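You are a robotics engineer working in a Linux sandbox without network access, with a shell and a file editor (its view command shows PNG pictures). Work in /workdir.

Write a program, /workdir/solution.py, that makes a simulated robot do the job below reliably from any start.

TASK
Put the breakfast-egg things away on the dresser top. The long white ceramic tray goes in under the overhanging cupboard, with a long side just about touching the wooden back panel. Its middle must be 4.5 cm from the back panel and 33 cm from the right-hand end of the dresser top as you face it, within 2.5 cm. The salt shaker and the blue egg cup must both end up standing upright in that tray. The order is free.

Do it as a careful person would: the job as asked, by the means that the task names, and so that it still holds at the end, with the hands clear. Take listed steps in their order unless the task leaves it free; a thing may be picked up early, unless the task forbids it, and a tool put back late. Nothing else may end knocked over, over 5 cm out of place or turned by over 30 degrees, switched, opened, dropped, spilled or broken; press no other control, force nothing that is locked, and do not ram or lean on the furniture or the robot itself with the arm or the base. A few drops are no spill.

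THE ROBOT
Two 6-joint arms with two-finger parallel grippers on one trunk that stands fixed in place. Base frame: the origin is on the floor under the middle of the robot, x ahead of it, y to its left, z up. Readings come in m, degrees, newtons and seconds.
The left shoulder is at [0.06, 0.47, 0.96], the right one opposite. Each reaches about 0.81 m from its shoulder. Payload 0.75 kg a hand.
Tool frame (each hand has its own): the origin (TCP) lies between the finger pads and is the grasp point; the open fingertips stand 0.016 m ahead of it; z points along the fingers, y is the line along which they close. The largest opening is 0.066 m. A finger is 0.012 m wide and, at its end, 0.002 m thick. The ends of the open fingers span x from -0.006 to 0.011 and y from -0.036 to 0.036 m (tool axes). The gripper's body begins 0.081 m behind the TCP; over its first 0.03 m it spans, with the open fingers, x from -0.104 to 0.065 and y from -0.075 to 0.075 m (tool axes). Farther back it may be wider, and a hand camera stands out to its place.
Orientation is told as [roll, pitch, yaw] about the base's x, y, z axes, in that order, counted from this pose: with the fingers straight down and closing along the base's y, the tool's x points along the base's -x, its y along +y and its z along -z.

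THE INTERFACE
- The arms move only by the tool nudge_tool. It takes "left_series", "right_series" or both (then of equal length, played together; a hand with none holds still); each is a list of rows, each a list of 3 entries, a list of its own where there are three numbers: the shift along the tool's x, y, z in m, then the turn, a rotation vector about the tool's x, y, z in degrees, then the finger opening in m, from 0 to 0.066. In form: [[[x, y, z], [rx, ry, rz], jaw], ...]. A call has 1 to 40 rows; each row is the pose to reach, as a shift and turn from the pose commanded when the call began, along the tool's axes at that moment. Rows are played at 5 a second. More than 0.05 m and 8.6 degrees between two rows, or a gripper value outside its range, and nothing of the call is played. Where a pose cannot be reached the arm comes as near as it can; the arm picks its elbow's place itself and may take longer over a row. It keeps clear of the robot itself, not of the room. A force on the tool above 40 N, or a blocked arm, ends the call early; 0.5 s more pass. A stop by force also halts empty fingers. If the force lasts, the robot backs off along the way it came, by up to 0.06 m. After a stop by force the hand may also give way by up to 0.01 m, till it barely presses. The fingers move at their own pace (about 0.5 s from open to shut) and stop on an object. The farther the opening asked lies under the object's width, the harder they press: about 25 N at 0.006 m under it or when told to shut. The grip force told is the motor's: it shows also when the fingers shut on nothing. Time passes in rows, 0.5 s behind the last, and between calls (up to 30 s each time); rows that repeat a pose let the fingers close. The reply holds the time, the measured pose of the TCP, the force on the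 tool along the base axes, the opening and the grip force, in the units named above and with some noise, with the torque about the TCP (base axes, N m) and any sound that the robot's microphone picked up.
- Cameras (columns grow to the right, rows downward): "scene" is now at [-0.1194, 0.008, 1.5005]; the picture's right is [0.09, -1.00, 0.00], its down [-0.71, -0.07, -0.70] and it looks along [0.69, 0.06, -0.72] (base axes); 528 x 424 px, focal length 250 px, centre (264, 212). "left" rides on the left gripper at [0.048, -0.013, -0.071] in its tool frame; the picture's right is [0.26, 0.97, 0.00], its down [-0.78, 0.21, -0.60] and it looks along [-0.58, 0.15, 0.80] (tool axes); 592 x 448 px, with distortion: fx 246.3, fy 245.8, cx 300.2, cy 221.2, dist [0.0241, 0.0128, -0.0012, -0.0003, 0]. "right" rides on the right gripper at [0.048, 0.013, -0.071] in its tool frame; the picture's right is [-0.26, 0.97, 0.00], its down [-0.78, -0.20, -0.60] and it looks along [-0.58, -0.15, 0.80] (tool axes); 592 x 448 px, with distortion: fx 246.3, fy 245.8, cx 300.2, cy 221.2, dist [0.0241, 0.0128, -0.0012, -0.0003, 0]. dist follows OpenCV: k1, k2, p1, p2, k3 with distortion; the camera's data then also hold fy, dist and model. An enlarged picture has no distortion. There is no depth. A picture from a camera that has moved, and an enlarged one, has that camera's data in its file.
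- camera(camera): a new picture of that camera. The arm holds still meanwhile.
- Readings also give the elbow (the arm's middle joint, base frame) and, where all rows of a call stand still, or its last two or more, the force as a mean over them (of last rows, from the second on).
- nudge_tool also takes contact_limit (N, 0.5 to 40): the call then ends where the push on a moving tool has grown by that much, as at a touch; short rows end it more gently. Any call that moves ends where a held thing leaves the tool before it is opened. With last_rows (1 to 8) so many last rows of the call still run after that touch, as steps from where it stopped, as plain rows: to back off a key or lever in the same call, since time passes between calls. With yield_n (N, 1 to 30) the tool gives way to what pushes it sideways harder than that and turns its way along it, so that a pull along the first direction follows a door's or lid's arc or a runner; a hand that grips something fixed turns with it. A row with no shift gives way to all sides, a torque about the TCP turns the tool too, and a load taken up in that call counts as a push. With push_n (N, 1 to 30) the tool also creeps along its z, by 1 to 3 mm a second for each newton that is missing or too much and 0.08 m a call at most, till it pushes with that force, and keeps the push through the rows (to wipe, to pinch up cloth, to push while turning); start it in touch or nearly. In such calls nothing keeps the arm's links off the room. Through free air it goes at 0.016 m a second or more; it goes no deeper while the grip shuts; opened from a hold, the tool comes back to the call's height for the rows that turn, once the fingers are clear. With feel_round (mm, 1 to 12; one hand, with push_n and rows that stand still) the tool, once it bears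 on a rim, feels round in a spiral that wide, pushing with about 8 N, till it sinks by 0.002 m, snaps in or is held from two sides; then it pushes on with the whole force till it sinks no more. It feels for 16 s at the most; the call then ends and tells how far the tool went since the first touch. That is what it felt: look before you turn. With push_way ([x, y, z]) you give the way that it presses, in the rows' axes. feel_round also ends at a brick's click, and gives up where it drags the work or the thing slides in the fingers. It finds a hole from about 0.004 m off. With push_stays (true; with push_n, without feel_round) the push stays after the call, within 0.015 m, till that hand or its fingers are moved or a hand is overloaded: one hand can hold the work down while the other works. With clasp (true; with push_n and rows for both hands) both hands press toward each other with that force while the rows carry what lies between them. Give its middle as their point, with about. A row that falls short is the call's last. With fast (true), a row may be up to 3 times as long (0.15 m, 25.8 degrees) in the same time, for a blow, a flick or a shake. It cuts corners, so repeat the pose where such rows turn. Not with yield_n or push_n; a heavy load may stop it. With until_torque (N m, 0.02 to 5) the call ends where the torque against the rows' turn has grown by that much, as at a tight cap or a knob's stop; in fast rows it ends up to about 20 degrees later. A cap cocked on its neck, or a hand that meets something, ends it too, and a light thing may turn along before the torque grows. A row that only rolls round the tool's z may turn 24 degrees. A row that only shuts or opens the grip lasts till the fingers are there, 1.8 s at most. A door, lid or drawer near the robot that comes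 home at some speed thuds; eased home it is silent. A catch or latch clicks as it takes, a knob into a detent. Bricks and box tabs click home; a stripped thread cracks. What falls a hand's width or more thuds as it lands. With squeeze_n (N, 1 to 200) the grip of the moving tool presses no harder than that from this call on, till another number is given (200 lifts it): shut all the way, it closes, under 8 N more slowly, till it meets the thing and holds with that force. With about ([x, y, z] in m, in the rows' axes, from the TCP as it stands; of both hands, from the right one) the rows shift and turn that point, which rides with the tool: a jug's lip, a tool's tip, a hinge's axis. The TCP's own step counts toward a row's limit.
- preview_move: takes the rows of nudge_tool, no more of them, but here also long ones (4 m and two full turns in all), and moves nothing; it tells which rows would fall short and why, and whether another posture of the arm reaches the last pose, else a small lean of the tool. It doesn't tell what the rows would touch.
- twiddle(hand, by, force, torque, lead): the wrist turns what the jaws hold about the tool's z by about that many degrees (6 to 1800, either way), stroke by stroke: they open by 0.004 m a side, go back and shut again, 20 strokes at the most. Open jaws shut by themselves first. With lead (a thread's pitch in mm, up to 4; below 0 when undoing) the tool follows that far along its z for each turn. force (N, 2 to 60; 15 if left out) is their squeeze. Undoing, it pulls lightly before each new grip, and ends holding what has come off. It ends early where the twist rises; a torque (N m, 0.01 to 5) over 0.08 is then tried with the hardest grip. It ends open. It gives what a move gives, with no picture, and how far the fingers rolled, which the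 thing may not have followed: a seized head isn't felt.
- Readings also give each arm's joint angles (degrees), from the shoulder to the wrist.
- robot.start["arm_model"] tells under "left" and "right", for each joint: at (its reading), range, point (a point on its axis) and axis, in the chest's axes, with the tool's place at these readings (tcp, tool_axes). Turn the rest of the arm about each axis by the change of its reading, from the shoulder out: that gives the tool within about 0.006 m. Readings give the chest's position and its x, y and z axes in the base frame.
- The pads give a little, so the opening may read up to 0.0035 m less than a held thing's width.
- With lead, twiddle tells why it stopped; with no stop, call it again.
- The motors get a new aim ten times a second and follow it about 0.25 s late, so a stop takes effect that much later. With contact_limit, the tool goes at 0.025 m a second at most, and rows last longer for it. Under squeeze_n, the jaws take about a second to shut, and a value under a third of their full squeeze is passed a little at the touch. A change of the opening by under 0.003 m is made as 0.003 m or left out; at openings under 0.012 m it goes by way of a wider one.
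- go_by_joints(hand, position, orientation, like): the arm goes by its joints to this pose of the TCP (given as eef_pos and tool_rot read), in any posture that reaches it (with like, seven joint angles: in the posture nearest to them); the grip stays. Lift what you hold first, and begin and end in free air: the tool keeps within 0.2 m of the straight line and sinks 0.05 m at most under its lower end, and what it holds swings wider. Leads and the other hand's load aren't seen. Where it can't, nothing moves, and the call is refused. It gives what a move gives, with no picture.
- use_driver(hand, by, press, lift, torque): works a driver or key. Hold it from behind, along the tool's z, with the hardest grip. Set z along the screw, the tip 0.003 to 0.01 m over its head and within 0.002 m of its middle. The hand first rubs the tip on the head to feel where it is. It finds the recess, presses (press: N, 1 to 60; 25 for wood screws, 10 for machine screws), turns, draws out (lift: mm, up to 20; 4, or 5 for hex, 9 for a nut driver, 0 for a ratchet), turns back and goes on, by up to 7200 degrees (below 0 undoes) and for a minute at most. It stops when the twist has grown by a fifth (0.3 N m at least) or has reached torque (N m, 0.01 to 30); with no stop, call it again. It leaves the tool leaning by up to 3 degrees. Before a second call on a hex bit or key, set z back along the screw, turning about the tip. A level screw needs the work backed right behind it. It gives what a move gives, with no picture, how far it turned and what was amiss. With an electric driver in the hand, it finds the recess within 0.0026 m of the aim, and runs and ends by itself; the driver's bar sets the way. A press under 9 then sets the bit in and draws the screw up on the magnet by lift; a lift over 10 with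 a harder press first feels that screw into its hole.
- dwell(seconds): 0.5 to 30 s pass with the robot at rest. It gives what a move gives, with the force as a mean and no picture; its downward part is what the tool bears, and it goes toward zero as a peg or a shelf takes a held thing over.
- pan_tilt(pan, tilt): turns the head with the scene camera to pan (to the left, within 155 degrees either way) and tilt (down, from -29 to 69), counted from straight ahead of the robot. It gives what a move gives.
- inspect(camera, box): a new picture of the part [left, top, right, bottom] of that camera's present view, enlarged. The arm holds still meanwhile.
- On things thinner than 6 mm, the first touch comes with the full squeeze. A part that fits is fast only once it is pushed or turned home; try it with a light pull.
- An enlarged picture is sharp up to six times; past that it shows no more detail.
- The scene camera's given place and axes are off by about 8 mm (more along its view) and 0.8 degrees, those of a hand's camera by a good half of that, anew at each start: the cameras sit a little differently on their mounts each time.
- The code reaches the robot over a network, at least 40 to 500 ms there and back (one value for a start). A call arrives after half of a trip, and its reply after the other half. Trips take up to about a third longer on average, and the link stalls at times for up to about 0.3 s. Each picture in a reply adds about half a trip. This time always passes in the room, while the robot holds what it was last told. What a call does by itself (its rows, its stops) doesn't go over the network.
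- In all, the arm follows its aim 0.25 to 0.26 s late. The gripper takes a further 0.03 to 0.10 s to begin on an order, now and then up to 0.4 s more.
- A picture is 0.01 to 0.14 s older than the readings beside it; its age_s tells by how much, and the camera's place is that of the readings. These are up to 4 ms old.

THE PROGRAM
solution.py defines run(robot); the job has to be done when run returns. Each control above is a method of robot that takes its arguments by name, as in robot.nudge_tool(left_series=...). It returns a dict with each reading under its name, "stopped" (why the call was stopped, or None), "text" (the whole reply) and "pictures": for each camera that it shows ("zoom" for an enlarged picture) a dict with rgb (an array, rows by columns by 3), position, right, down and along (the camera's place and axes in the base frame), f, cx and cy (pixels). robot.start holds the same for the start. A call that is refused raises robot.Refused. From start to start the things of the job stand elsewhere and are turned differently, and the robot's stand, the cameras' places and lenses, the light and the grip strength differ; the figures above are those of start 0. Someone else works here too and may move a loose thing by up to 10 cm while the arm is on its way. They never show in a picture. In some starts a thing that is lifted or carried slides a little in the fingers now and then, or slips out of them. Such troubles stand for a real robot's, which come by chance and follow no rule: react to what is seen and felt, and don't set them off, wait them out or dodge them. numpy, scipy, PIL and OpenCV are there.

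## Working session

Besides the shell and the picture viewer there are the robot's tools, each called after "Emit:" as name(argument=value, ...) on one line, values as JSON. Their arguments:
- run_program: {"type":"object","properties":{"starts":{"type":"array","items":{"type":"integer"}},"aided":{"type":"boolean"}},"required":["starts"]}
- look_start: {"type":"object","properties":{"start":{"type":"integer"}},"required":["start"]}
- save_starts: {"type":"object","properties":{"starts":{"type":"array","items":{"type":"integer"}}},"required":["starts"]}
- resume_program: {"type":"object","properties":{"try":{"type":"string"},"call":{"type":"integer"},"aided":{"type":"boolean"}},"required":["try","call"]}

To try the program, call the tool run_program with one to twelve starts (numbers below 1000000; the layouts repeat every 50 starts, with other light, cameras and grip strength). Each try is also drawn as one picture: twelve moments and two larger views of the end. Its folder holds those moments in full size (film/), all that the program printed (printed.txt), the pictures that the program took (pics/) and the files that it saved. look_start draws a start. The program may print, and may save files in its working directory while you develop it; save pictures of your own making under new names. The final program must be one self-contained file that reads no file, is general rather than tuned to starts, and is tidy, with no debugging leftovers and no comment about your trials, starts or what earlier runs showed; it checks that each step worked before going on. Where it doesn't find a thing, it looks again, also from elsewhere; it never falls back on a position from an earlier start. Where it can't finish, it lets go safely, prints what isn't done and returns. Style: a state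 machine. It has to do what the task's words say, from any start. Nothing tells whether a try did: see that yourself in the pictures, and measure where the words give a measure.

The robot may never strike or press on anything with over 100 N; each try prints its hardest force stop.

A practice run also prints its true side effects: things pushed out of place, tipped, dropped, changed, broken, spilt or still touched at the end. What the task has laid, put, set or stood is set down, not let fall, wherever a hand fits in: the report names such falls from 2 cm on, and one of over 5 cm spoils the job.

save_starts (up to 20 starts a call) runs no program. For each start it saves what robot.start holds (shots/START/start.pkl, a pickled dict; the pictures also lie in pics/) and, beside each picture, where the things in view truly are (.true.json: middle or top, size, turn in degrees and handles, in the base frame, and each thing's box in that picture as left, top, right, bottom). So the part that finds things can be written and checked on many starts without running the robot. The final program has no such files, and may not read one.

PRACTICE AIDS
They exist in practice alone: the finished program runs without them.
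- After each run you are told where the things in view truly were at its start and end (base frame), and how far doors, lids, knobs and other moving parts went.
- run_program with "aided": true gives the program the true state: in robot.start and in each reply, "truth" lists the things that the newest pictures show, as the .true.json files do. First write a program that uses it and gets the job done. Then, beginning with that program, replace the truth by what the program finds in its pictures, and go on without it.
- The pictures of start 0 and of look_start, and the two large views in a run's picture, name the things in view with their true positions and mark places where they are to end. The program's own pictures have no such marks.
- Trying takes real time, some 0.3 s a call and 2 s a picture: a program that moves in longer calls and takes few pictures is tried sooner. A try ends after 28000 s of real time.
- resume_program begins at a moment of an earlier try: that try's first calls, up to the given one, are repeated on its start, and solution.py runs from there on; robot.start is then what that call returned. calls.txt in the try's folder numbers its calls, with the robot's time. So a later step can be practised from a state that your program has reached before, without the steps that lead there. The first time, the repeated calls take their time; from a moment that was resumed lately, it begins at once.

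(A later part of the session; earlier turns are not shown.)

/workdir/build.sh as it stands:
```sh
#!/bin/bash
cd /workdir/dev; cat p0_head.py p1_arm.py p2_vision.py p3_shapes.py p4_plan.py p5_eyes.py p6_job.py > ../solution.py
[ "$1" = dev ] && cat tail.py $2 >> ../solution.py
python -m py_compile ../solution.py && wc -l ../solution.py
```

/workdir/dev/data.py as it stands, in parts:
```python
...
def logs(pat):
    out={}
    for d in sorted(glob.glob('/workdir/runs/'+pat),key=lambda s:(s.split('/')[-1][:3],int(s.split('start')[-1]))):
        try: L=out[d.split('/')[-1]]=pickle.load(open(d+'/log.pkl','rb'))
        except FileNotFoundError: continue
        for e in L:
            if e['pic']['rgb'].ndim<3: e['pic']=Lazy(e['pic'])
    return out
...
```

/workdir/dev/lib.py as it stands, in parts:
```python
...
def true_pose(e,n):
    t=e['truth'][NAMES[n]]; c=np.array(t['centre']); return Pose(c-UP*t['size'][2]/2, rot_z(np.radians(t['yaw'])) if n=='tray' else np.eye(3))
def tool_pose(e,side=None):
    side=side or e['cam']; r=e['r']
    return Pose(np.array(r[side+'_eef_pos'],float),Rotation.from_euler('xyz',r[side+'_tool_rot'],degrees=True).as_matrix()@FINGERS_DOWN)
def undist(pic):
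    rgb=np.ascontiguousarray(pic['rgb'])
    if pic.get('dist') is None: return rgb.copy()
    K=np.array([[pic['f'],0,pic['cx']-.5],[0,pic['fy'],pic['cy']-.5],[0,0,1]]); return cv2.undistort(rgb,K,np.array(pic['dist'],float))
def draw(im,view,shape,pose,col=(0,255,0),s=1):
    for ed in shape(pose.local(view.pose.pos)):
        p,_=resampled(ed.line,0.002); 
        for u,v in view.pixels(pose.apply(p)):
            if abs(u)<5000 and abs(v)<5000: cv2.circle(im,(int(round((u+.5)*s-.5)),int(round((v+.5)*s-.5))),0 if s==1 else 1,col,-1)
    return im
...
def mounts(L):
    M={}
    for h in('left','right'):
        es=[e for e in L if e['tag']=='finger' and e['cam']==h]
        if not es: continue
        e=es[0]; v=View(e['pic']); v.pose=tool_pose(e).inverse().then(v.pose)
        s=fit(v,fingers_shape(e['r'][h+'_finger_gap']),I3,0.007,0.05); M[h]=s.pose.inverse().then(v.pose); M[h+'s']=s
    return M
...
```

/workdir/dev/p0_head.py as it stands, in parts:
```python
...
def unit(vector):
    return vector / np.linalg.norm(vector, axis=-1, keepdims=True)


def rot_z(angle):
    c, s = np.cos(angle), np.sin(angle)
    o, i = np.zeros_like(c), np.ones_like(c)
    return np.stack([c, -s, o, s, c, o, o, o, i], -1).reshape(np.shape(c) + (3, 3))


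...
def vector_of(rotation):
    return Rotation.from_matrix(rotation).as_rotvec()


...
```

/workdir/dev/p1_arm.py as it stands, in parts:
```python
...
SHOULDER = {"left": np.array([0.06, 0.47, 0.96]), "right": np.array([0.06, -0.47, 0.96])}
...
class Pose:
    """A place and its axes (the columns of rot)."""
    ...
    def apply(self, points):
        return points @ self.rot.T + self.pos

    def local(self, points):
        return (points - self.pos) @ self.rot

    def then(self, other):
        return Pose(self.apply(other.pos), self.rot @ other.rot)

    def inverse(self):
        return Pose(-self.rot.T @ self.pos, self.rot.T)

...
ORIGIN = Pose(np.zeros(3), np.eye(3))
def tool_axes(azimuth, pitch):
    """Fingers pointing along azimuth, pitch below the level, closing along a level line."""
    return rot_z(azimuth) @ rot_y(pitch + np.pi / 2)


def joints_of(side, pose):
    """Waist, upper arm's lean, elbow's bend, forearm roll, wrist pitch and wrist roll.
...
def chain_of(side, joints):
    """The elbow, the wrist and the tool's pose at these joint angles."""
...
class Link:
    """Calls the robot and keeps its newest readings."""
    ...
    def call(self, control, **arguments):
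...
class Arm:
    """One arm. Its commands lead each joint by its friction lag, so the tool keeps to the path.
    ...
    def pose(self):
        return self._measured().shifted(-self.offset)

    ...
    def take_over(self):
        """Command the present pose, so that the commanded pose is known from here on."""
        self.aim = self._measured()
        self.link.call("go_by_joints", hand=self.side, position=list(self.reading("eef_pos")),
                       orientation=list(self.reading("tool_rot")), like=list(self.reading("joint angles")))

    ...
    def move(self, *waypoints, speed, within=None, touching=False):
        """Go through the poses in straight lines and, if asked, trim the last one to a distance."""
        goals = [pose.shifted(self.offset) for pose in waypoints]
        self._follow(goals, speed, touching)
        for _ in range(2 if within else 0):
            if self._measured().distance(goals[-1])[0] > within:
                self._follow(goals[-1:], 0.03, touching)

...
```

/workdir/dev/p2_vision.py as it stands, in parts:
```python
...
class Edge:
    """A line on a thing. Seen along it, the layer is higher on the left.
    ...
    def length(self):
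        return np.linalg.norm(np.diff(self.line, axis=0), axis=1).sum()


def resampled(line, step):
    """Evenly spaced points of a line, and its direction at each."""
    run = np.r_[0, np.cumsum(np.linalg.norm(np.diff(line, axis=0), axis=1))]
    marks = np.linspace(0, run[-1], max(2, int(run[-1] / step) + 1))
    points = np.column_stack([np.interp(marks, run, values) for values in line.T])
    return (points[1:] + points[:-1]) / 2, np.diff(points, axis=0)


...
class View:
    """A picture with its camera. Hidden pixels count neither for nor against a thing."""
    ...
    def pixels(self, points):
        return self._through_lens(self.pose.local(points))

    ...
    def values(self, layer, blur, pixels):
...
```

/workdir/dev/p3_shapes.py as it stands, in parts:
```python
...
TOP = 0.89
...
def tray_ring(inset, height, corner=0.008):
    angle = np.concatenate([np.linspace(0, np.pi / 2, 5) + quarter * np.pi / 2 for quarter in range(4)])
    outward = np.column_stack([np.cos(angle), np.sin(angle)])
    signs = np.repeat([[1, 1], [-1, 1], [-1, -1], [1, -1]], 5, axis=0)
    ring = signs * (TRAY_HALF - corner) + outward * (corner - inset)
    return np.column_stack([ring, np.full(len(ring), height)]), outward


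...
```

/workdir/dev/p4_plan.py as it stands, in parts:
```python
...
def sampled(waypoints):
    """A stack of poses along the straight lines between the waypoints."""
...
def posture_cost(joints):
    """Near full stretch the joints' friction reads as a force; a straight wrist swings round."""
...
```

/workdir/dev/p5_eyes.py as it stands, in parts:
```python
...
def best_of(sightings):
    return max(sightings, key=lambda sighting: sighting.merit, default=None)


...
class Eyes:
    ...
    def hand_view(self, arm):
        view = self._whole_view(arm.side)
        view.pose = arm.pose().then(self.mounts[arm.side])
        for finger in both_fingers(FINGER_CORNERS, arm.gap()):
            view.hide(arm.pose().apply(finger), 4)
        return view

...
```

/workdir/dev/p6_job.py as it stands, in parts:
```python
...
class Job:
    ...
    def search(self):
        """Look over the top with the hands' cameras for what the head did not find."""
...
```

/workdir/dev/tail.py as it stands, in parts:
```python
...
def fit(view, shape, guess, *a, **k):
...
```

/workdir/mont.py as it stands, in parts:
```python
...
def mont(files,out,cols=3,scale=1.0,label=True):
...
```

```bash
cd /workdir; cat > dev/ex7.py <<'E'

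import pickle as _pk
def run(robot):
    link=Link(robot); arms=[Arm(link,s) for s in SHOULDER]; T={}; LOG=[]
    def upd():
        for t in link.readings.get('truth',[]) or []: T[t['name']]=t
    def pic(cam,tag):
        r=link.call('camera',camera=cam); upd(); p=r['pictures'][cam]
        LOG.append(dict(cam=cam,tag=tag,pic=dict(p,rgb=cv2.imencode('.png',np.ascontiguousarray(p['rgb']))[1]),truth=dict(T),fits=[],r={k:v for k,v in link.readings.items() if k not in('pictures','arm_model','truth')}))
        return View(p)
    upd()
    for a in arms: a.take_over(); a.move(a.rest,speed=0.25)
    pic('scene','full')
    t=T['boiled potato dish']; tray=Pose(np.r_[t['centre'][:2],TOP],rot_z(np.radians(t['yaw']))); corners=tray.apply(tray_ring(0,0.012)[0])
    rng=np.random.default_rng(5)
    for a in arms:
        v=pic(a.side,'finger'); mount=a.pose().inverse().then(v.pose); poses=[]
        for _ in range(40000):
            p=Pose(rng.uniform([0.25,-0.25,1.02],[0.49,0.45,1.14]),tool_axes(np.radians(rng.uniform(-70,70)),np.radians(rng.uniform(35,88))))
            v.pose=p.then(mount); px=v.pixels(corners)
            if not((px[:,0]>20)&(px[:,0]<570)&(px[:,1]>10)&(px[:,1]<175)).all() or np.linalg.norm(v.pose.pos-tray.pos)>0.42: continue
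            if posture_cost(joints_of(a.side,sampled([p,p])))>3: continue
            poses.append(p)
            if len(poses)>300: break
        J=np.array([joints_of(a.side,p) for p in poses]); pick=[0] if poses else []
        while poses and len(pick)<12: pick.append(int(np.min([np.linalg.norm(J-J[i],axis=1) for i in pick],axis=0).argmax()))
        for i in pick:
            way=[poses[i]] if np.isfinite(posture_cost(joints_of(a.side,sampled([a.pose(),poses[i]])))) else [a.rest,poses[i]]
            try: a.move(*way,speed=0.25); pic(a.side,'cal')
            except Setback as e: print(e)
        a.move(a.rest,speed=0.25)
    _pk.dump(LOG,open('log.pkl','wb'))
E
cd dev; cat p0_head.py p1_arm.py p2_vision.py p3_shapes.py p4_plan.py ex7.py > ../solution.py
```

```text
(no output)
```

Emit:
run_program(starts=[8,15,7,19], aided=true)

```text
start 8: the program ran to its end; ended at 85 s after 57 calls; force stops 2, the hardest at 47 N; side effects: none; picture: runs/012_start8/film.png
truly, at the start (base frame, m): boiled potato dish middle [0.586, 0.192, 0.902], turned 0.0 degrees; dresser top top [0.536, 0.45, 0.89], turned -90.0 degrees; salt shaker middle [0.397, -0.108, 0.934], turned 120.0 degrees; egg cup middle [0.55, -0.033, 0.916], turned 24.0 degrees; right dresser drawer middle [0.476, 0.15, 0.774], slid to 0.0 (shut 0.0, open 0.272); wine glass middle [0.601, 0.183, 1.334], turned -103.0 degrees; wine glass middle [0.601, 0.292, 1.334], turned -104.0 degrees; wine glass middle [0.598, 0.082, 1.334], turned -77.0 degrees; wine glass middle [0.598, 0.39, 1.334], turned -95.0 degrees; wine glass middle [0.602, -0.018, 1.334], turned -81.0 degrees; tea caddy lid middle [0.647, 0.519, 0.995], turned to -0.0 degrees (shut 0.0, open 100.0); tea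 caddy middle [0.65, 0.519, 0.94], turned -90.0 degrees
truly, at the end (base frame, m): boiled potato dish middle [0.586, 0.192, 0.902], turned 0.0 degrees; dresser top top [0.536, 0.45, 0.89], turned -90.0 degrees; salt shaker middle [0.397, -0.108, 0.934], turned 120.0 degrees; egg cup middle [0.55, -0.033, 0.916], turned 24.0 degrees; green coffee cup middle [0.591, 0.61, 1.292], turned -91.0 degrees; tea caddy lid middle [0.647, 0.519, 0.995], turned to -0.0 degrees (shut 0.0, open 100.0); pasta caddy lid middle [0.647, 0.669, 1.015], turned to -0.0 degrees (shut 0.0, open 100.0); tea caddy middle [0.65, 0.519, 0.94], turned -90.0 degrees; left dresser drawer middle [0.476, 0.75, 0.774], slid to 0.0 (shut 0.0, open 0.272); pasta caddy middle [0.65, 0.669, 0.95], turned -90.0 degrees; wine glass middle [0.598, 0.39, 1.334], turned -95.0 degrees
truly, parts that move: right dresser drawer slides from 0 (shut) to 272 (open) mm: 0 at the start, 0 to 0 on the way, 0 at the end; tea caddy lid turns from 0 (shut) to 100 (open) degrees: -0 at the start, -0 to -0 on the way, -0 at the end; pasta caddy lid turns from 0 (shut) to 100 (open) degrees: -0 at the start, -0 to -0 on the way, -0 at the end; left dresser drawer slides from 0 (shut) to 272 (open) mm: 0 at the start, 0 to 0 on the way, 0 at the end; sugar caddy lid turns from 0 (shut) to 100 (open) degrees: -0 at the start, -0 to -0 on the way, -0 at the end
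the left arm was stopped in row 12 (left hand): the force on the tool passed its limit at 47 N (the readings are from after the stop); the commanded pose is now the measured one
the left arm was stopped in row 8 (left hand): the force on the tool passed its limit at 40 N (the readings are from after the stop); the commanded pose is now the measured one

start 15: the program ran to its end; ended at 91 s after 57 calls; force stops 1, the hardest at 40 N; side effects: none; picture: runs/012_start15/film.png
truly, at the start (base frame, m): boiled potato dish middle [0.61, 0.17, 0.902], turned 0.0 degrees; dresser top top [0.536, 0.45, 0.89], turned -90.0 degrees; salt shaker middle [0.461, -0.071, 0.934], turned 2.0 degrees; egg cup middle [0.575, -0.101, 0.916], turned 173.0 degrees; left dresser drawer middle [0.476, 0.75, 0.774], slid to 0.0 (shut 0.0, open 0.272); green coffee cup middle [0.591, 0.61, 1.292], turned -91.0 degrees; saucer middle [0.634, 0.749, 1.274], turned -93.0 degrees; saucer middle [0.634, 0.749, 1.281], turned -93.0 degrees; saucer middle [0.634, 0.749, 1.288], turned -93.0 degrees; saucer middle [0.634, 0.749, 1.295], turned -93.0 degrees; wine glass middle [0.602, -0.018, 1.334], turned -81.0 degrees; sugar caddy lid middle [0.689, 0.78, 0.995], turned to -0.0 degrees (shut 0.0, open 100.0); pasta caddy lid middle [0.689, 0.63, 1.015], turned to -0.0 degrees (shut 0.0, open 100.0); right dresser drawer middle [0.476, 0.15, 0.774], slid to 0.0 (shut 0.0, open 0.272); wine glass middle [0.598, 0.082, 1.334], turned -77.0 degrees; sugar caddy middle [0.692, 0.78, 0.94], turned -90.0 degrees
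truly, at the end (base frame, m): boiled potato dish middle [0.61, 0.17, 0.902], turned 0.0 degrees; dresser top top [0.536, 0.45, 0.89], turned -90.0 degrees; salt shaker middle [0.461, -0.071, 0.934], turned 2.0 degrees; egg cup middle [0.575, -0.101, 0.916], turned 173.0 degrees; green coffee cup middle [0.591, 0.61, 1.292], turned -91.0 degrees; left dresser drawer middle [0.476, 0.75, 0.774], slid to 0.0 (shut 0.0, open 0.272); tea caddy lid middle [0.689, 0.48, 0.995], turned to -0.0 degrees (shut 0.0, open 100.0); wine glass middle [0.598, 0.39, 1.334], turned -95.0 degrees
truly, parts that move: left dresser drawer slides from 0 (shut) to 272 (open) mm: 0 at the start, 0 to 0 on the way, 0 at the end; sugar caddy lid turns from 0 (shut) to 100 (open) degrees: -0 at the start, -0 to -0 on the way, -0 at the end; pasta caddy lid turns from 0 (shut) to 100 (open) degrees: -0 at the start, -0 to -0 on the way, -0 at the end; right dresser drawer slides from 0 (shut) to 272 (open) mm: 0 at the start, 0 to 0 on the way, 0 at the end; tea caddy lid turns from 0 (shut) to 100 (open) degrees: -0 at the start, -0 to -0 on the way, -0 at the end
the left arm was stopped in row 19 (left hand): the force on the tool passed its limit at 40 N (the readings are from after the stop); the commanded pose is now the measured one

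start 7: the program ran to its end; ended at 101 s after 57 calls; force stops 1, the hardest at 40 N; side effects: none; picture: runs/012_start7/film.png
truly, at the start (base frame, m): boiled potato dish middle [0.399, 0.194, 0.902], turned 0.0 degrees; dresser top top [0.536, 0.4, 0.89], turned -90.0 degrees; salt shaker middle [0.392, -0.083, 0.934], turned -73.0 degrees; egg cup middle [0.523, -0.089, 0.916], turned -100.0 degrees; wine glass middle [0.601, 0.132, 1.334], turned -103.0 degrees; wine glass middle [0.601, 0.242, 1.334], turned -104.0 degrees; right dresser drawer middle [0.476, 0.1, 0.774], slid to 0.0 (shut 0.0, open 0.272); wine glass middle [0.598, 0.032, 1.334], turned -77.0 degrees; wine glass middle [0.598, 0.34, 1.334], turned -95.0 degrees; wine glass middle [0.602, -0.068, 1.334], turned -81.0 degrees; tea caddy lid middle [0.647, 0.407, 0.995], turned to -0.0 degrees (shut 0.0, open 100.0)
truly, at the end (base frame, m): boiled potato dish middle [0.399, 0.194, 0.902], turned 0.0 degrees; dresser top top [0.536, 0.4, 0.89], turned -90.0 degrees; salt shaker middle [0.392, -0.083, 0.934], turned -73.0 degrees; egg cup middle [0.523, -0.089, 0.916], turned -100.0 degrees; pasta caddy lid middle [0.647, 0.557, 1.015], turned to -0.0 degrees (shut 0.0, open 100.0); green coffee cup middle [0.592, 0.56, 1.292], turned -91.0 degrees; tea caddy lid middle [0.647, 0.407, 0.995], turned to -0.0 degrees (shut 0.0, open 100.0); pasta caddy middle [0.65, 0.557, 0.95], turned -90.0 degrees; left dresser drawer middle [0.476, 0.7, 0.774], slid to 0.0 (shut 0.0, open 0.272); tea caddy middle [0.65, 0.407, 0.94], turned -90.0 degrees; sugar caddy lid middle [0.648, 0.707, 0.995], turned to -0.0 degrees (shut 0.0, open 100.0)
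truly, parts that move: right dresser drawer slides from 0 (shut) to 272 (open) mm: 0 at the start, 0 to 0 on the way, 0 at the end; tea caddy lid turns from 0 (shut) to 100 (open) degrees: -0 at the start, -0 to -0 on the way, -0 at the end; left dresser drawer slides from 0 (shut) to 272 (open) mm: 0 at the start, 0 to 0 on the way, 0 at the end; sugar caddy lid turns from 0 (shut) to 100 (open) degrees: -0 at the start, -0 to -0 on the way, -0 at the end; pasta caddy lid turns from 0 (shut) to 100 (open) degrees: -0 at the start, -0 to -0 on the way, -0 at the end
the left arm was stopped in row 8 (left hand): the force on the tool passed its limit at 40 N (the readings are from after the stop); the commanded pose is now the measured one

start 19: the program ran to its end; ended at 100 s after 57 calls; force stops 1, the hardest at 40 N; side effects: none; picture: runs/012_start19/film.png
truly, at the start (base frame, m): boiled potato dish middle [0.579, 0.081, 0.902], turned 0.0 degrees; dresser top top [0.536, 0.4, 0.89], turned -90.0 degrees; salt shaker middle [0.51, -0.066, 0.934], turned -36.0 degrees; egg cup middle [0.565, -0.15, 0.916], turned 32.0 degrees; right dresser drawer middle [0.476, 0.1, 0.774], slid to 0.0 (shut 0.0, open 0.272); wine glass middle [0.601, 0.132, 1.334], turned -103.0 degrees; wine glass middle [0.602, -0.068, 1.334], turned -81.0 degrees; wine glass middle [0.598, 0.032, 1.334], turned -77.0 degrees; wine glass middle [0.601, 0.242, 1.334], turned -104.0 degrees
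truly, at the end (base frame, m): boiled potato dish middle [0.579, 0.081, 0.902], turned 0.0 degrees; dresser top top [0.536, 0.4, 0.89], turned -90.0 degrees; salt shaker middle [0.51, -0.066, 0.934], turned -36.0 degrees; egg cup middle [0.565, -0.15, 0.916], turned 32.0 degrees; green coffee cup middle [0.592, 0.56, 1.292], turned -91.0 degrees; left dresser drawer middle [0.476, 0.7, 0.774], slid to 0.0 (shut 0.0, open 0.272); pasta caddy lid middle [0.68, 0.58, 1.015], turned to -0.0 degrees (shut 0.0, open 100.0); tea caddy lid middle [0.68, 0.43, 0.995], turned to -0.0 degrees (shut 0.0, open 100.0); pasta caddy middle [0.683, 0.58, 0.95], turned -90.0 degrees
truly, parts that move: right dresser drawer slides from 0 (shut) to 272 (open) mm: 0 at the start, 0 to 0 on the way, 0 at the end; left dresser drawer slides from 0 (shut) to 272 (open) mm: 0 at the start, 0 to 0 on the way, 0 at the end; pasta caddy lid turns from 0 (shut) to 100 (open) degrees: -0 at the start, -0 to -0 on the way, -0 at the end; tea caddy lid turns from 0 (shut) to 100 (open) degrees: -0 at the start, -0 to -0 on the way, -0 at the end
the right arm was stopped in row 9 (right hand): the force on the tool passed its limit at 40 N (the readings are from after the stop); the commanded pose is now the measured one
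```

```bash
cd /workdir; ./build.sh dev; cat > dev/cal.py <<'E'
exec(open('/workdir/dev/bench.py').read())
import pickle
def compound(parts):
    def shape(eye):
        return [Edge(p.apply(ed.line),ed.layer,ed.weight*w) for sh,p,w in parts for ed in sh(p.local(eye))]
    return shape
OUT={}; ims=[]
for k,L in logs('012*').items():
    M=mounts(L)
    for i,e in enumerate(L):
        if e['tag']!='cal': continue
        v=hand_view(e,M); tr=true_pose(e,'tray'); inv=tr.inverse()
        sh=compound([(tray_shape,ORIGIN,1),(shaker_shape,inv.then(true_pose(e,'salt')),0.7),(cup_shape,inv.then(true_pose(e,'cup')),0.7)])
        T=tool_pose(e); piv=tr.local(T.pos)
        s=best_of(fit(v,sh,tr,a,b,pivot=piv) for a,b in((0.012,3),(0.008,2),(0.018,4)))
        for _ in range(2): s=best_of([s,fit(v,sh,s.pose,0.005,1.5),fit(v,sh,s.pose,0.003,1,pivot=piv)])
        true=tr.then(s.pose.inverse()).then(T)
        OUT.setdefault((k,e['cam']),[]).append(dict(i=i,T=(T.pos,T.rot),true=(true.pos,true.rot),q=s.quality,shown=s.shown,joints=e['r'][e['cam']+'_joint angles']))
        if i%9==0: ims.append(draw(undist(e['pic']),v,sh,s.pose))
pickle.dump(OUT,open('/workdir/dev/cal.pkl','wb')); mont(ims[:6],'/workdir/m.png',3,0.7)
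for key,R in OUT.items():
    print(key)
    for r in R[:6]:
        T=Pose(*r['T']); U=Pose(*r['true']); print('  q%.2f s%.2f'%(r['q'],r['shown']),np.degrees(joints_of(key[1],T)).round(),'dp',(1000*(U.pos-T.pos)).round(),'dq',np.degrees(joints_of(key[1],U)-joints_of(key[1],T)).round(1))
E
OMP_NUM_THREADS=1 python dev/cal.py
```

```text
1480 ../solution.py
('012_start7', 'left')
  q0.80 s0.48 [ -77.   45.   49.   40.  109. -115.] dp [ 1.  7. -2.] dq [ 1.4 -0.5  0.3 -2.8  0.8 -3.1]
  q0.63 s1.00 [ 39. -28. 131. -55.  80.  99.] dp [6. 3. 7.] dq [ 2.7  1.8  0.1 -4.3  2.  -1.5]
  q0.74 s0.57 [-59. -42. 132.  40.  59. -58.] dp [-8.  5. -4.] dq [-1.3 -1.4  0.5 -1.1  2.3 -5.7]
  q0.79 s0.40 [-15. -42. 129.  -6.  56.  10.] dp [ 3. -2. -7.] dq [ 5.6  0.   2.1 -8.4 -2.1  3.3]
  q0.68 s0.98 [-68.  11.  70.  18.  80. -42.] dp [5. 7. 6.] dq [ 3.5  0.  -2.1 -5.7  2.1 -1.3]
  q0.76 s0.61 [  9.  10.  77. -30.  85.  76.] dp [-4. -1.  9.] dq [ 1.8 -1.2  1.1 -4.1  0.1 -2.2]
('012_start7', 'right')
  q0.81 s0.47 [59. 19. 82.  6. 36. -8.] dp [ 5. -3. -4.] dq [-0.9  1.2 -1.9  0.8  3.5 -2. ]
  q0.65 s0.96 [ 85.  56.  27. -45.  80.  70.] dp [ 9. -5.  2.] dq [-0.9  3.1 -6.8  0.7  5.  -5. ]
  q0.61 s0.96 [ 68.   3. 107. -51.  35.  69.] dp [14. -4.  5.] dq [-2.3  1.  -3.1  5.2  2.2 -8.5]
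  q0.69 s0.64 [54. 45. 26. -3. 86.  7.] dp [ 6. -9. -5.] dq [-1.2 -0.1  0.8  0.7  0.6 -2.3]
  q0.71 s0.65 [ 44.  18.  94.  50.  26. -62.] dp [-0.  2. -2.] dq [-0.3  1.1 -1.8 -2.1  3.   0.5]
  q0.65 s0.96 [ 75.  22.  66. -25.  60.  42.] dp [13. -4.  5.] dq [-2.   2.3 -5.6  2.8  5.6 -5.1]
('012_start8', 'left')
  q0.78 s0.59 [-65.  40.  54.  49.  84. -90.] dp [ -5. -27.  13.] dq [-2.8  2.9 -5.1  4.   0.7  3.4]
  q0.73 s0.79 [ 13.  -4. 112. -58.  64.  95.] dp [ -1.   1. -15.] dq [-1.6  0.5  0.4  4.2 -2.3  2.3]
  q0.69 s0.98 [-36. -21. 132.  13.  14. -15.] dp [-4. -8.  6.] dq [  1.1  -0.9   1.1 -20.3  -3.6  27.9]
  q0.75 s0.70 [-69. -14. 122.  53.  68. -95.] dp [ -1. -11.  15.] dq [-1.7 -3.   1.1  3.5 -3.5  4. ]
  q0.72 s0.89 [-34. -18. 128. -35.  23.  43.] dp [-2. -4.  4.] dq [-2.  -0.8  0.5  2.9 -2.5  3.1]
  q0.74 s0.78 [-53.  13.  89.  29.  48. -48.] dp [ -7. -14.  12.] dq [-2.4 -0.9  0.5  3.8 -2.3  1.9]
('012_start8', 'right')
  q0.67 s0.68 [ 59.  43.  44. -33.  64.  52.] dp [ 7. -7. -1.] dq [-0.9 -1.8  4.  -1.1 -3.8  2.8]
  q0.65 s0.80 [ 44.  22.  88.  35.  21. -42.] dp [11.  5. -9.] dq [-1.4  3.1 -3.   4.7  2.5 -4.4]
  q0.76 s0.54 [ 46.  46.  28.   8.  70. -13.] dp [ 1. -3. -4.] dq [ 0.3 -0.5  1.3 -1.7 -0.4  3.8]
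  q0.66 s0.77 [50. 20. 80. -8. 32. 10.] dp [13.  1. -8.] dq [-1.6  2.  -1.3  3.8 -0.7 -2.2]
  q0.68 s0.80 [ 60.  20.  88. -45.  30.  59.] dp [22. -3. -2.] dq [-3.9  1.2 -1.1  5.9 -4.4 -5.9]
  q0.57 s0.96 [ 80.  50.  39. -51.  86.  86.] dp [ 3. -0. 11.] dq [-0.1  0.7 -3.  -0.9  1.7  1.6]
('012_start15', 'left')
  q0.74 s0.79 [-17.  -7. 108. -21.  29.  27.] dp [ 2.  1. -2.] dq [ 0.4 -0.1  1.4 -3.  -2.6  3.2]
  q0.79 s0.46 [-68.  55.  28.  45. 109. -99.] dp [ 2. -8.  5.] dq [-0.5  0.8 -2.   1.2 -0.8  0. ]
  q0.82 s0.49 [-37.  -1. 116.  59.  25. -73.] dp [ -2. -10.   3.] dq [-0.2 -0.3 -0.4 -3.3 -2.1  3.7]
  q0.76 s0.69 [-35.  30.  47.   5.  85. -17.] dp [ 4. -2. -1.] dq [-0.2 -0.5  1.4  0.7 -2.7 -1.3]
  q0.67 s0.81 [  9.  -7. 120. -60.  62. 100.] dp [ 13.   4. -12.] dq [ 0.1  3.9 -1.8  0.5 -0.7  1.1]
  q0.81 s0.49 [ -67.   17.   91.   49.   82. -108.] dp [  1. -11.   4.] dq [-0.8  0.1 -0.8  0.8 -1.3 -0.3]
('012_start15', 'right')
  q0.65 s0.82 [44. 28. 76.  5. 28. -6.] dp [4. 4. 0.] dq [ 0.1  1.  -1.6 -0.5  0.6  2. ]
  q0.60 s1.00 [ 74.  49.  44. -53.  75.  83.] dp [-1. 11.  7.] dq [ 0.2  3.9 -9.   2.2  4.2 -2.2]
  q0.83 s0.48 [ 59.  55.  26. -15.  60.  23.] dp [1. 2. 0.] dq [-0.   0.5 -0.9  0.3 -0.   1.2]
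  q0.63 s1.00 [ 60.  21.  88. -46.  31.  60.] dp [-2.  5.  5.] dq [-0.1  0.2 -1.9  4.8  0.9 -3. ]
  q0.83 s0.48 [ 42.  41.  37.  18.  62. -26.] dp [-0.  0. -4.] dq [ 0.3 -1.2  3.  -0.6 -2.9  1.2]
  q0.66 s0.78 [ 44.  23.  87.  36.  22. -44.] dp [3. 3. 4.] dq [ 0.4  0.7 -2.2 -5.6  1.4  8.2]
('012_start19', 'left')
  q0.60 s0.63 [-17.  -7. 108. -21.  29.  27.] dp [7. 8. 1.] dq [  4.2   0.8  -0.  -12.2   1.2   9.9]
  q0.80 s0.51 [-73.  54.  36.  53. 102. -98.] dp [ 6.  5. -8.] dq [ 1.9  0.4 -1.5 -4.3  0.4  1.9]
  q0.59 s0.99 [-56.  -3. 111.  44.  42. -66.] dp [-5.  3.  2.] dq [ 0.4 -0.7 -1.  -4.9  2.   0.8]
  q0.58 s0.92 [-52.  39.  31.   3.  85.  -7.] dp [ 5. -9.  7.] dq [  1.3   9.2 -18.3  -4.2  10.6  -0.5]
  q0.62 s1.00 [ -0.   8.  98. -58.  56.  88.] dp [11.  9. 11.] dq [ 2.8  1.8 -2.1 -4.4  3.1  1.3]
  q0.53 s0.99 [-45.  20.  84.  13.  33. -17.] dp [ 6. 10.  4.] dq [  3.4  -0.7  -0.1 -10.6   0.3   7.3]
('012_start19', 'right')
  q0.62 s0.94 [ 69.  12.  94. -52.  35.  67.] dp [ 2. 12. 16.] dq [-1.2  0.6 -4.6  9.2 -0.2 -8.5]
  q0.61 s0.64 [ 44.  18.  94.  50.  26. -63.] dp [6. 5. 7.] dq [ 0.6  0.6 -2.4 -5.4 -0.2  5.3]
  q0.64 s0.96 [ 84.  54.  31. -51.  92.  84.] dp [3. 4. 8.] dq [-0.6 -1.3  0.3  1.4 -2.4 -1.3]
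  q0.69 s0.66 [53. 15. 91. -4. 23.  5.] dp [ 6. 11. 16.] dq [-0.2  1.3 -4.7  2.8  3.  -1.1]
  q0.83 s0.44 [ 40.  34.  55.  22.  54. -34.] dp [4. 6. 0.] dq [ 0.4  0.   0.8  0.2 -3.2 -0.4]
  q0.65 s0.88 [ 58.  23.  64. -23.  72.  49.] dp [14.  4.  4.] dq [-2.5  1.2 -2.7  3.6 -1.3 -3.8]
```

```bash
cd /workdir; cat > dev/t.py <<'E'
import re,glob,numpy as np
V=lambda s:np.array([float(x) for x in s.split()])
for d in sorted(glob.glob('/workdir/runs/01[01]*')):
    T=open(d+'/dev.txt').read().split('\n'); st=None; 
    for i,l in enumerate(T):
        m=re.search(r'PLAN (\w+).*?/(\w) (p\d+ az\S+) n\d \[(.*?)\]',l)
        if m: plan=m.groups(); al=[]
        m=re.search(r'move \w .*err \[(.*?)\] off \[(.*?)\]',l)
        if m: off=V(m.group(2)); err=V(m.group(1))
        if l.endswith(' CARRY') and st=='GRIP': off0=V(re.search(r'off \[(.*?)\]',T[i+1]).group(1))
        m=re.search(r'align tray q(\S+) s(\S+)',l)
        if m and st=='CARRY': al.append('%s/%s'%(m.group(1)[2:],m.group(2)[2:]))
        if l.endswith('RELEASE') and st=='SET_DOWN' and plan[3].endswith('895.0'):
            for l2 in T[i:i+14]:
                m=re.search(r'locate (cup|shaker) q\S+ s\S+ at \[(.*?)\]',l2)
                if m and m.group(1)[:1]=={'egg':'c','salt':'s'}[plan[0]]:
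                    land=V(m.group(2))-V(plan[3]); print(d[-11:].split('/')[-1],*plan[:3],'land',land[:2].round(),'without',(land-(off-off0))[:2].round(),'doff',(off-off0).round(),'set err',err.round(),*al); break
        w=l.split()
        if len(w)==2 and w[1].isupper(): st=w[1]
E
python dev/t.py
```

```text
010_start8 salt l p42 az-75>-41 land [ 2. -1.] without [20. -1.] doff [-18.   0.  -3.] set err [-50.  26. -14.] 77/35 57/19 60/19
011_start15 salt l p42 az-53>-26 land [-2. -0.] without [-2. -7.] doff [1. 7. 2.] set err [-0. -1.  2.] 83/25 82/37
011_start15 egg r p42 az-8>38 land [  4. -18.] without [-24. -19.] doff [27.  2. -8.] set err [ 5.  2. 31.] 77/39 48/50 45/53
011_start18 egg l p34 az-47>-2 land [7. 2.] without [13. -5.] doff [-5.  7. -7.] set err [ 1. -1.  5.] 79/34 79/33
011_start18 salt l p58 az-51>-84 land [-2. -8.] without [2. 3.] doff [ -3. -11.   7.] set err [2. 0. 3.] 82/28
011_start19 salt l p42 az-51>-49 land [5. 1.] without [1. 1.] doff [ 4.  0. -1.] set err [ 1. -0.  3.] 81/27 82/32
011_start4 egg r p58 az56>29 land [ 6. 14.] without [-3.  6.] doff [ 9.  9. -8.] set err [ 4.  3. 10.] 77/31
011_start4 salt r p50 az44>40 land [4. 1.] without [-0.  3.] doff [  4.  -2. -10.] set err [ 3.  2. 15.] 69/24 67/32
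011_start6 salt l p58 az-51>-32 land [ 1. -1.] without [-0. -2.] doff [2. 1. 1.] set err [-0. -1.  2.] 82/37 83/28
011_start6 egg l p42 az-54>20 land [-0.  0.] without [-3.  1.] doff [ 3. -0.  4.] set err [-0. -1.  1.] 75/33 80/28
011_start7 salt l p58 az-59>-35 land [6. 6.] without [-4. -3.] doff [10.  8.  2.] set err [ 0. -1.  1.] 85/26 81/42
011_start7 egg r p34 az11>47 land [-2.  4.] without [-2.  1.] doff [1. 4. 8.] set err [-0.  1.  2.] 75/34 80/36
011_start8 egg l p42 az-46>-48 land [5. 5.] without [5. 5.] doff [0. 0. 0.] set err [ 1. -2.  8.]
011_start8 salt l p50 az-60>-41 land [ 9. -8.] without [13. -3.] doff [ -4.  -5. -11.] set err [ 3. -2. 16.] 72/34 65/31
011_start9 salt l p50 az-58>-43 land [ 2. -1.] without [ 0. -0.] doff [ 1. -1.  5.] set err [1. 0. 1.] 82/36 77/47
011_start9 egg r p50 az58>48 land [-0. -4.] without [-2. -1.] doff [ 1. -3.  2.] set err [-1.  0.  0.] 76/45 77/53 81/53
```

```bash
cd /workdir; cat > dev/cal2.py <<'E'
exec(open('/workdir/dev/bench.py').read())
import pickle
np.set_printoptions(suppress=True,linewidth=160)
OUT=pickle.load(open('/workdir/dev/cal.pkl','rb')); LG=logs('012*')
def compound(parts):
    def shape(eye):
        return [Edge(p.apply(ed.line),ed.layer,ed.weight*w) for sh,p,w in parts for ed in sh(p.local(eye))]
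    return shape
def twist(A,B): return np.r_[B.pos-A.pos,vector_of(B.rot@A.rot.T)]
def jac(side,q):
    T=chain_of(side,q)[2]; return np.array([twist(T,chain_of(side,q+1e-5*d)[2])/1e-5 for d in np.eye(6)]).T
def info(v,sh,pose,T):
    rows=[]
    eds=sh(pose.local(v.pose.pos)); step=sum(e.weight*e.length() for e in eds)/120
    for ed in eds:
        p,a=resampled(ed.line,step/ed.weight); p=pose.apply(p); a=a@pose.rot.T; n=unit(np.cross(a,p-v.pose.pos))
        ok=~np.isnan(v.values('pale',1.0,v.pixels(p)[None])[0])
        rows.append(np.hstack([n,np.cross(p-T.pos,n)])[ok])
    A=np.vstack(rows); return A.T@A/0.0007**2*(10/120)
D={}
for (k,side),R in OUT.items():
    L=LG[k]; M=mounts(L)
    for r in R:
        e=L[r['i']]; T=Pose(*r['T']); U=Pose(*r['true']); v=hand_view(e,M); v.pose=U.then(M[side])
        sh=compound([(tray_shape,true_pose(e,'tray'),1),(shaker_shape,true_pose(e,'salt'),0.7),(cup_shape,true_pose(e,'cup'),0.7)])
        q=joints_of(side,T); D.setdefault((k,side),[]).append(dict(q=q,J=jac(side,q),H=info(v,sh,ORIGIN,T),y=twist(T,U),T=r['T'],Q=r['q']))
pickle.dump(D,open('/workdir/dev/cal2.pkl','wb'))
E
OMP_NUM_THREADS=1 python dev/cal2.py; cat > dev/cal3.py <<'E'
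import pickle,numpy as np
from scipy.optimize import minimize
np.set_printoptions(suppress=True,linewidth=160,precision=2)
D=pickle.load(open('/workdir/dev/cal2.pkl','rb')); rad=np.radians
def design(r):
    R=r['T'][1]; Z=np.zeros((3,3)); return np.hstack([r['J'],np.block([[R,Z],[Z,R]])])
def nll(p,show=False):
    s=np.exp(p); S0=np.diag(np.r_[rad(s[:6]),[s[6]/1000]*3,[rad(s[7])]*3]**2); tot=0
    for key,R in D.items():
        A=np.vstack([design(r) for r in R]); C=A@S0@A.T; y=np.concatenate([r['y'] for r in R])
        for i,r in enumerate(R):
            C[6*i:6*i+6,6*i:6*i+6]+=s[14]**2*np.linalg.inv(r['H']+np.eye(6))+r['J']@np.diag(rad(s[8:14])**2)@r['J'].T
        a=np.linalg.solve(C,y); tot+=0.5*(y@a+np.linalg.slogdet(C)[1])
        if show: x=S0@A.T@a; print(key,'dq',np.degrees(x[:6]),'mount',1000*x[6:9],np.degrees(x[9:]))
    return tot
p0=np.log([1.5,1,1,3,2,2,2,0.7,.3,.3,.3,.5,.5,.5,1]); r=minimize(nll,p0,method='L-BFGS-B',bounds=[(-4,3)]*15)
s=np.exp(r.x); print('const joint sd',s[:6],'mount',s[6:8],'per-pose joint sd',s[8:14],'meas scale',s[14]); nll(r.x,True)
E
OMP_NUM_THREADS=1 python dev/cal3.py
```

```text
const joint sd [1.34 0.26 0.17 2.72 1.65 2.18] mount [3.37 0.58] per-pose joint sd [0.08 0.03 0.12 0.02 0.05 0.02] meas scale 1.6832727458686327
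('012_start7', 'left') dq [ 1.41  0.09 -0.07 -3.19  0.91 -3.32] mount [-0.46  1.9  -3.72] [ 0.5  -0.86 -0.23]
('012_start7', 'right') dq [-0.23  0.41  0.   -0.53  1.98 -1.37] mount [-7.79 -1.61  0.08] [-0.08  0.44 -0.1 ]
('012_start8', 'left') dq [-2.78  0.02  0.06  4.81 -2.72  0.85] mount [ 2.98  4.18 -4.32] [ 0.48 -0.17  0.06]
('012_start8', 'right') dq [ 0.27  0.02 -0.03 -1.94  0.75  3.57] mount [-4.2   1.21  1.24] [-0.2   0.33  0.25]
('012_start15', 'left') dq [-0.87  0.29  0.26  1.5  -2.   -1.76] mount [-0.18  0.9  -3.98] [ 0.3   0.06 -0.12]
('012_start15', 'right') dq [ 0.29  0.24  0.13 -0.37 -0.97  2.1 ] mount [-3.53  0.09 -0.94] [0.39 0.86 0.15]
('012_start19', 'left') dq [ 1.75 -0.16 -0.1  -4.38  0.16  1.07] mount [-2.84  1.34 -3.23] [1.28 0.27 0.08]
('012_start19', 'right') dq [ 0.65  0.11 -0.06 -0.3  -2.    0.57] mount [-5.51 -2.86  1.49] [-0.03  0.73  0.04]
```

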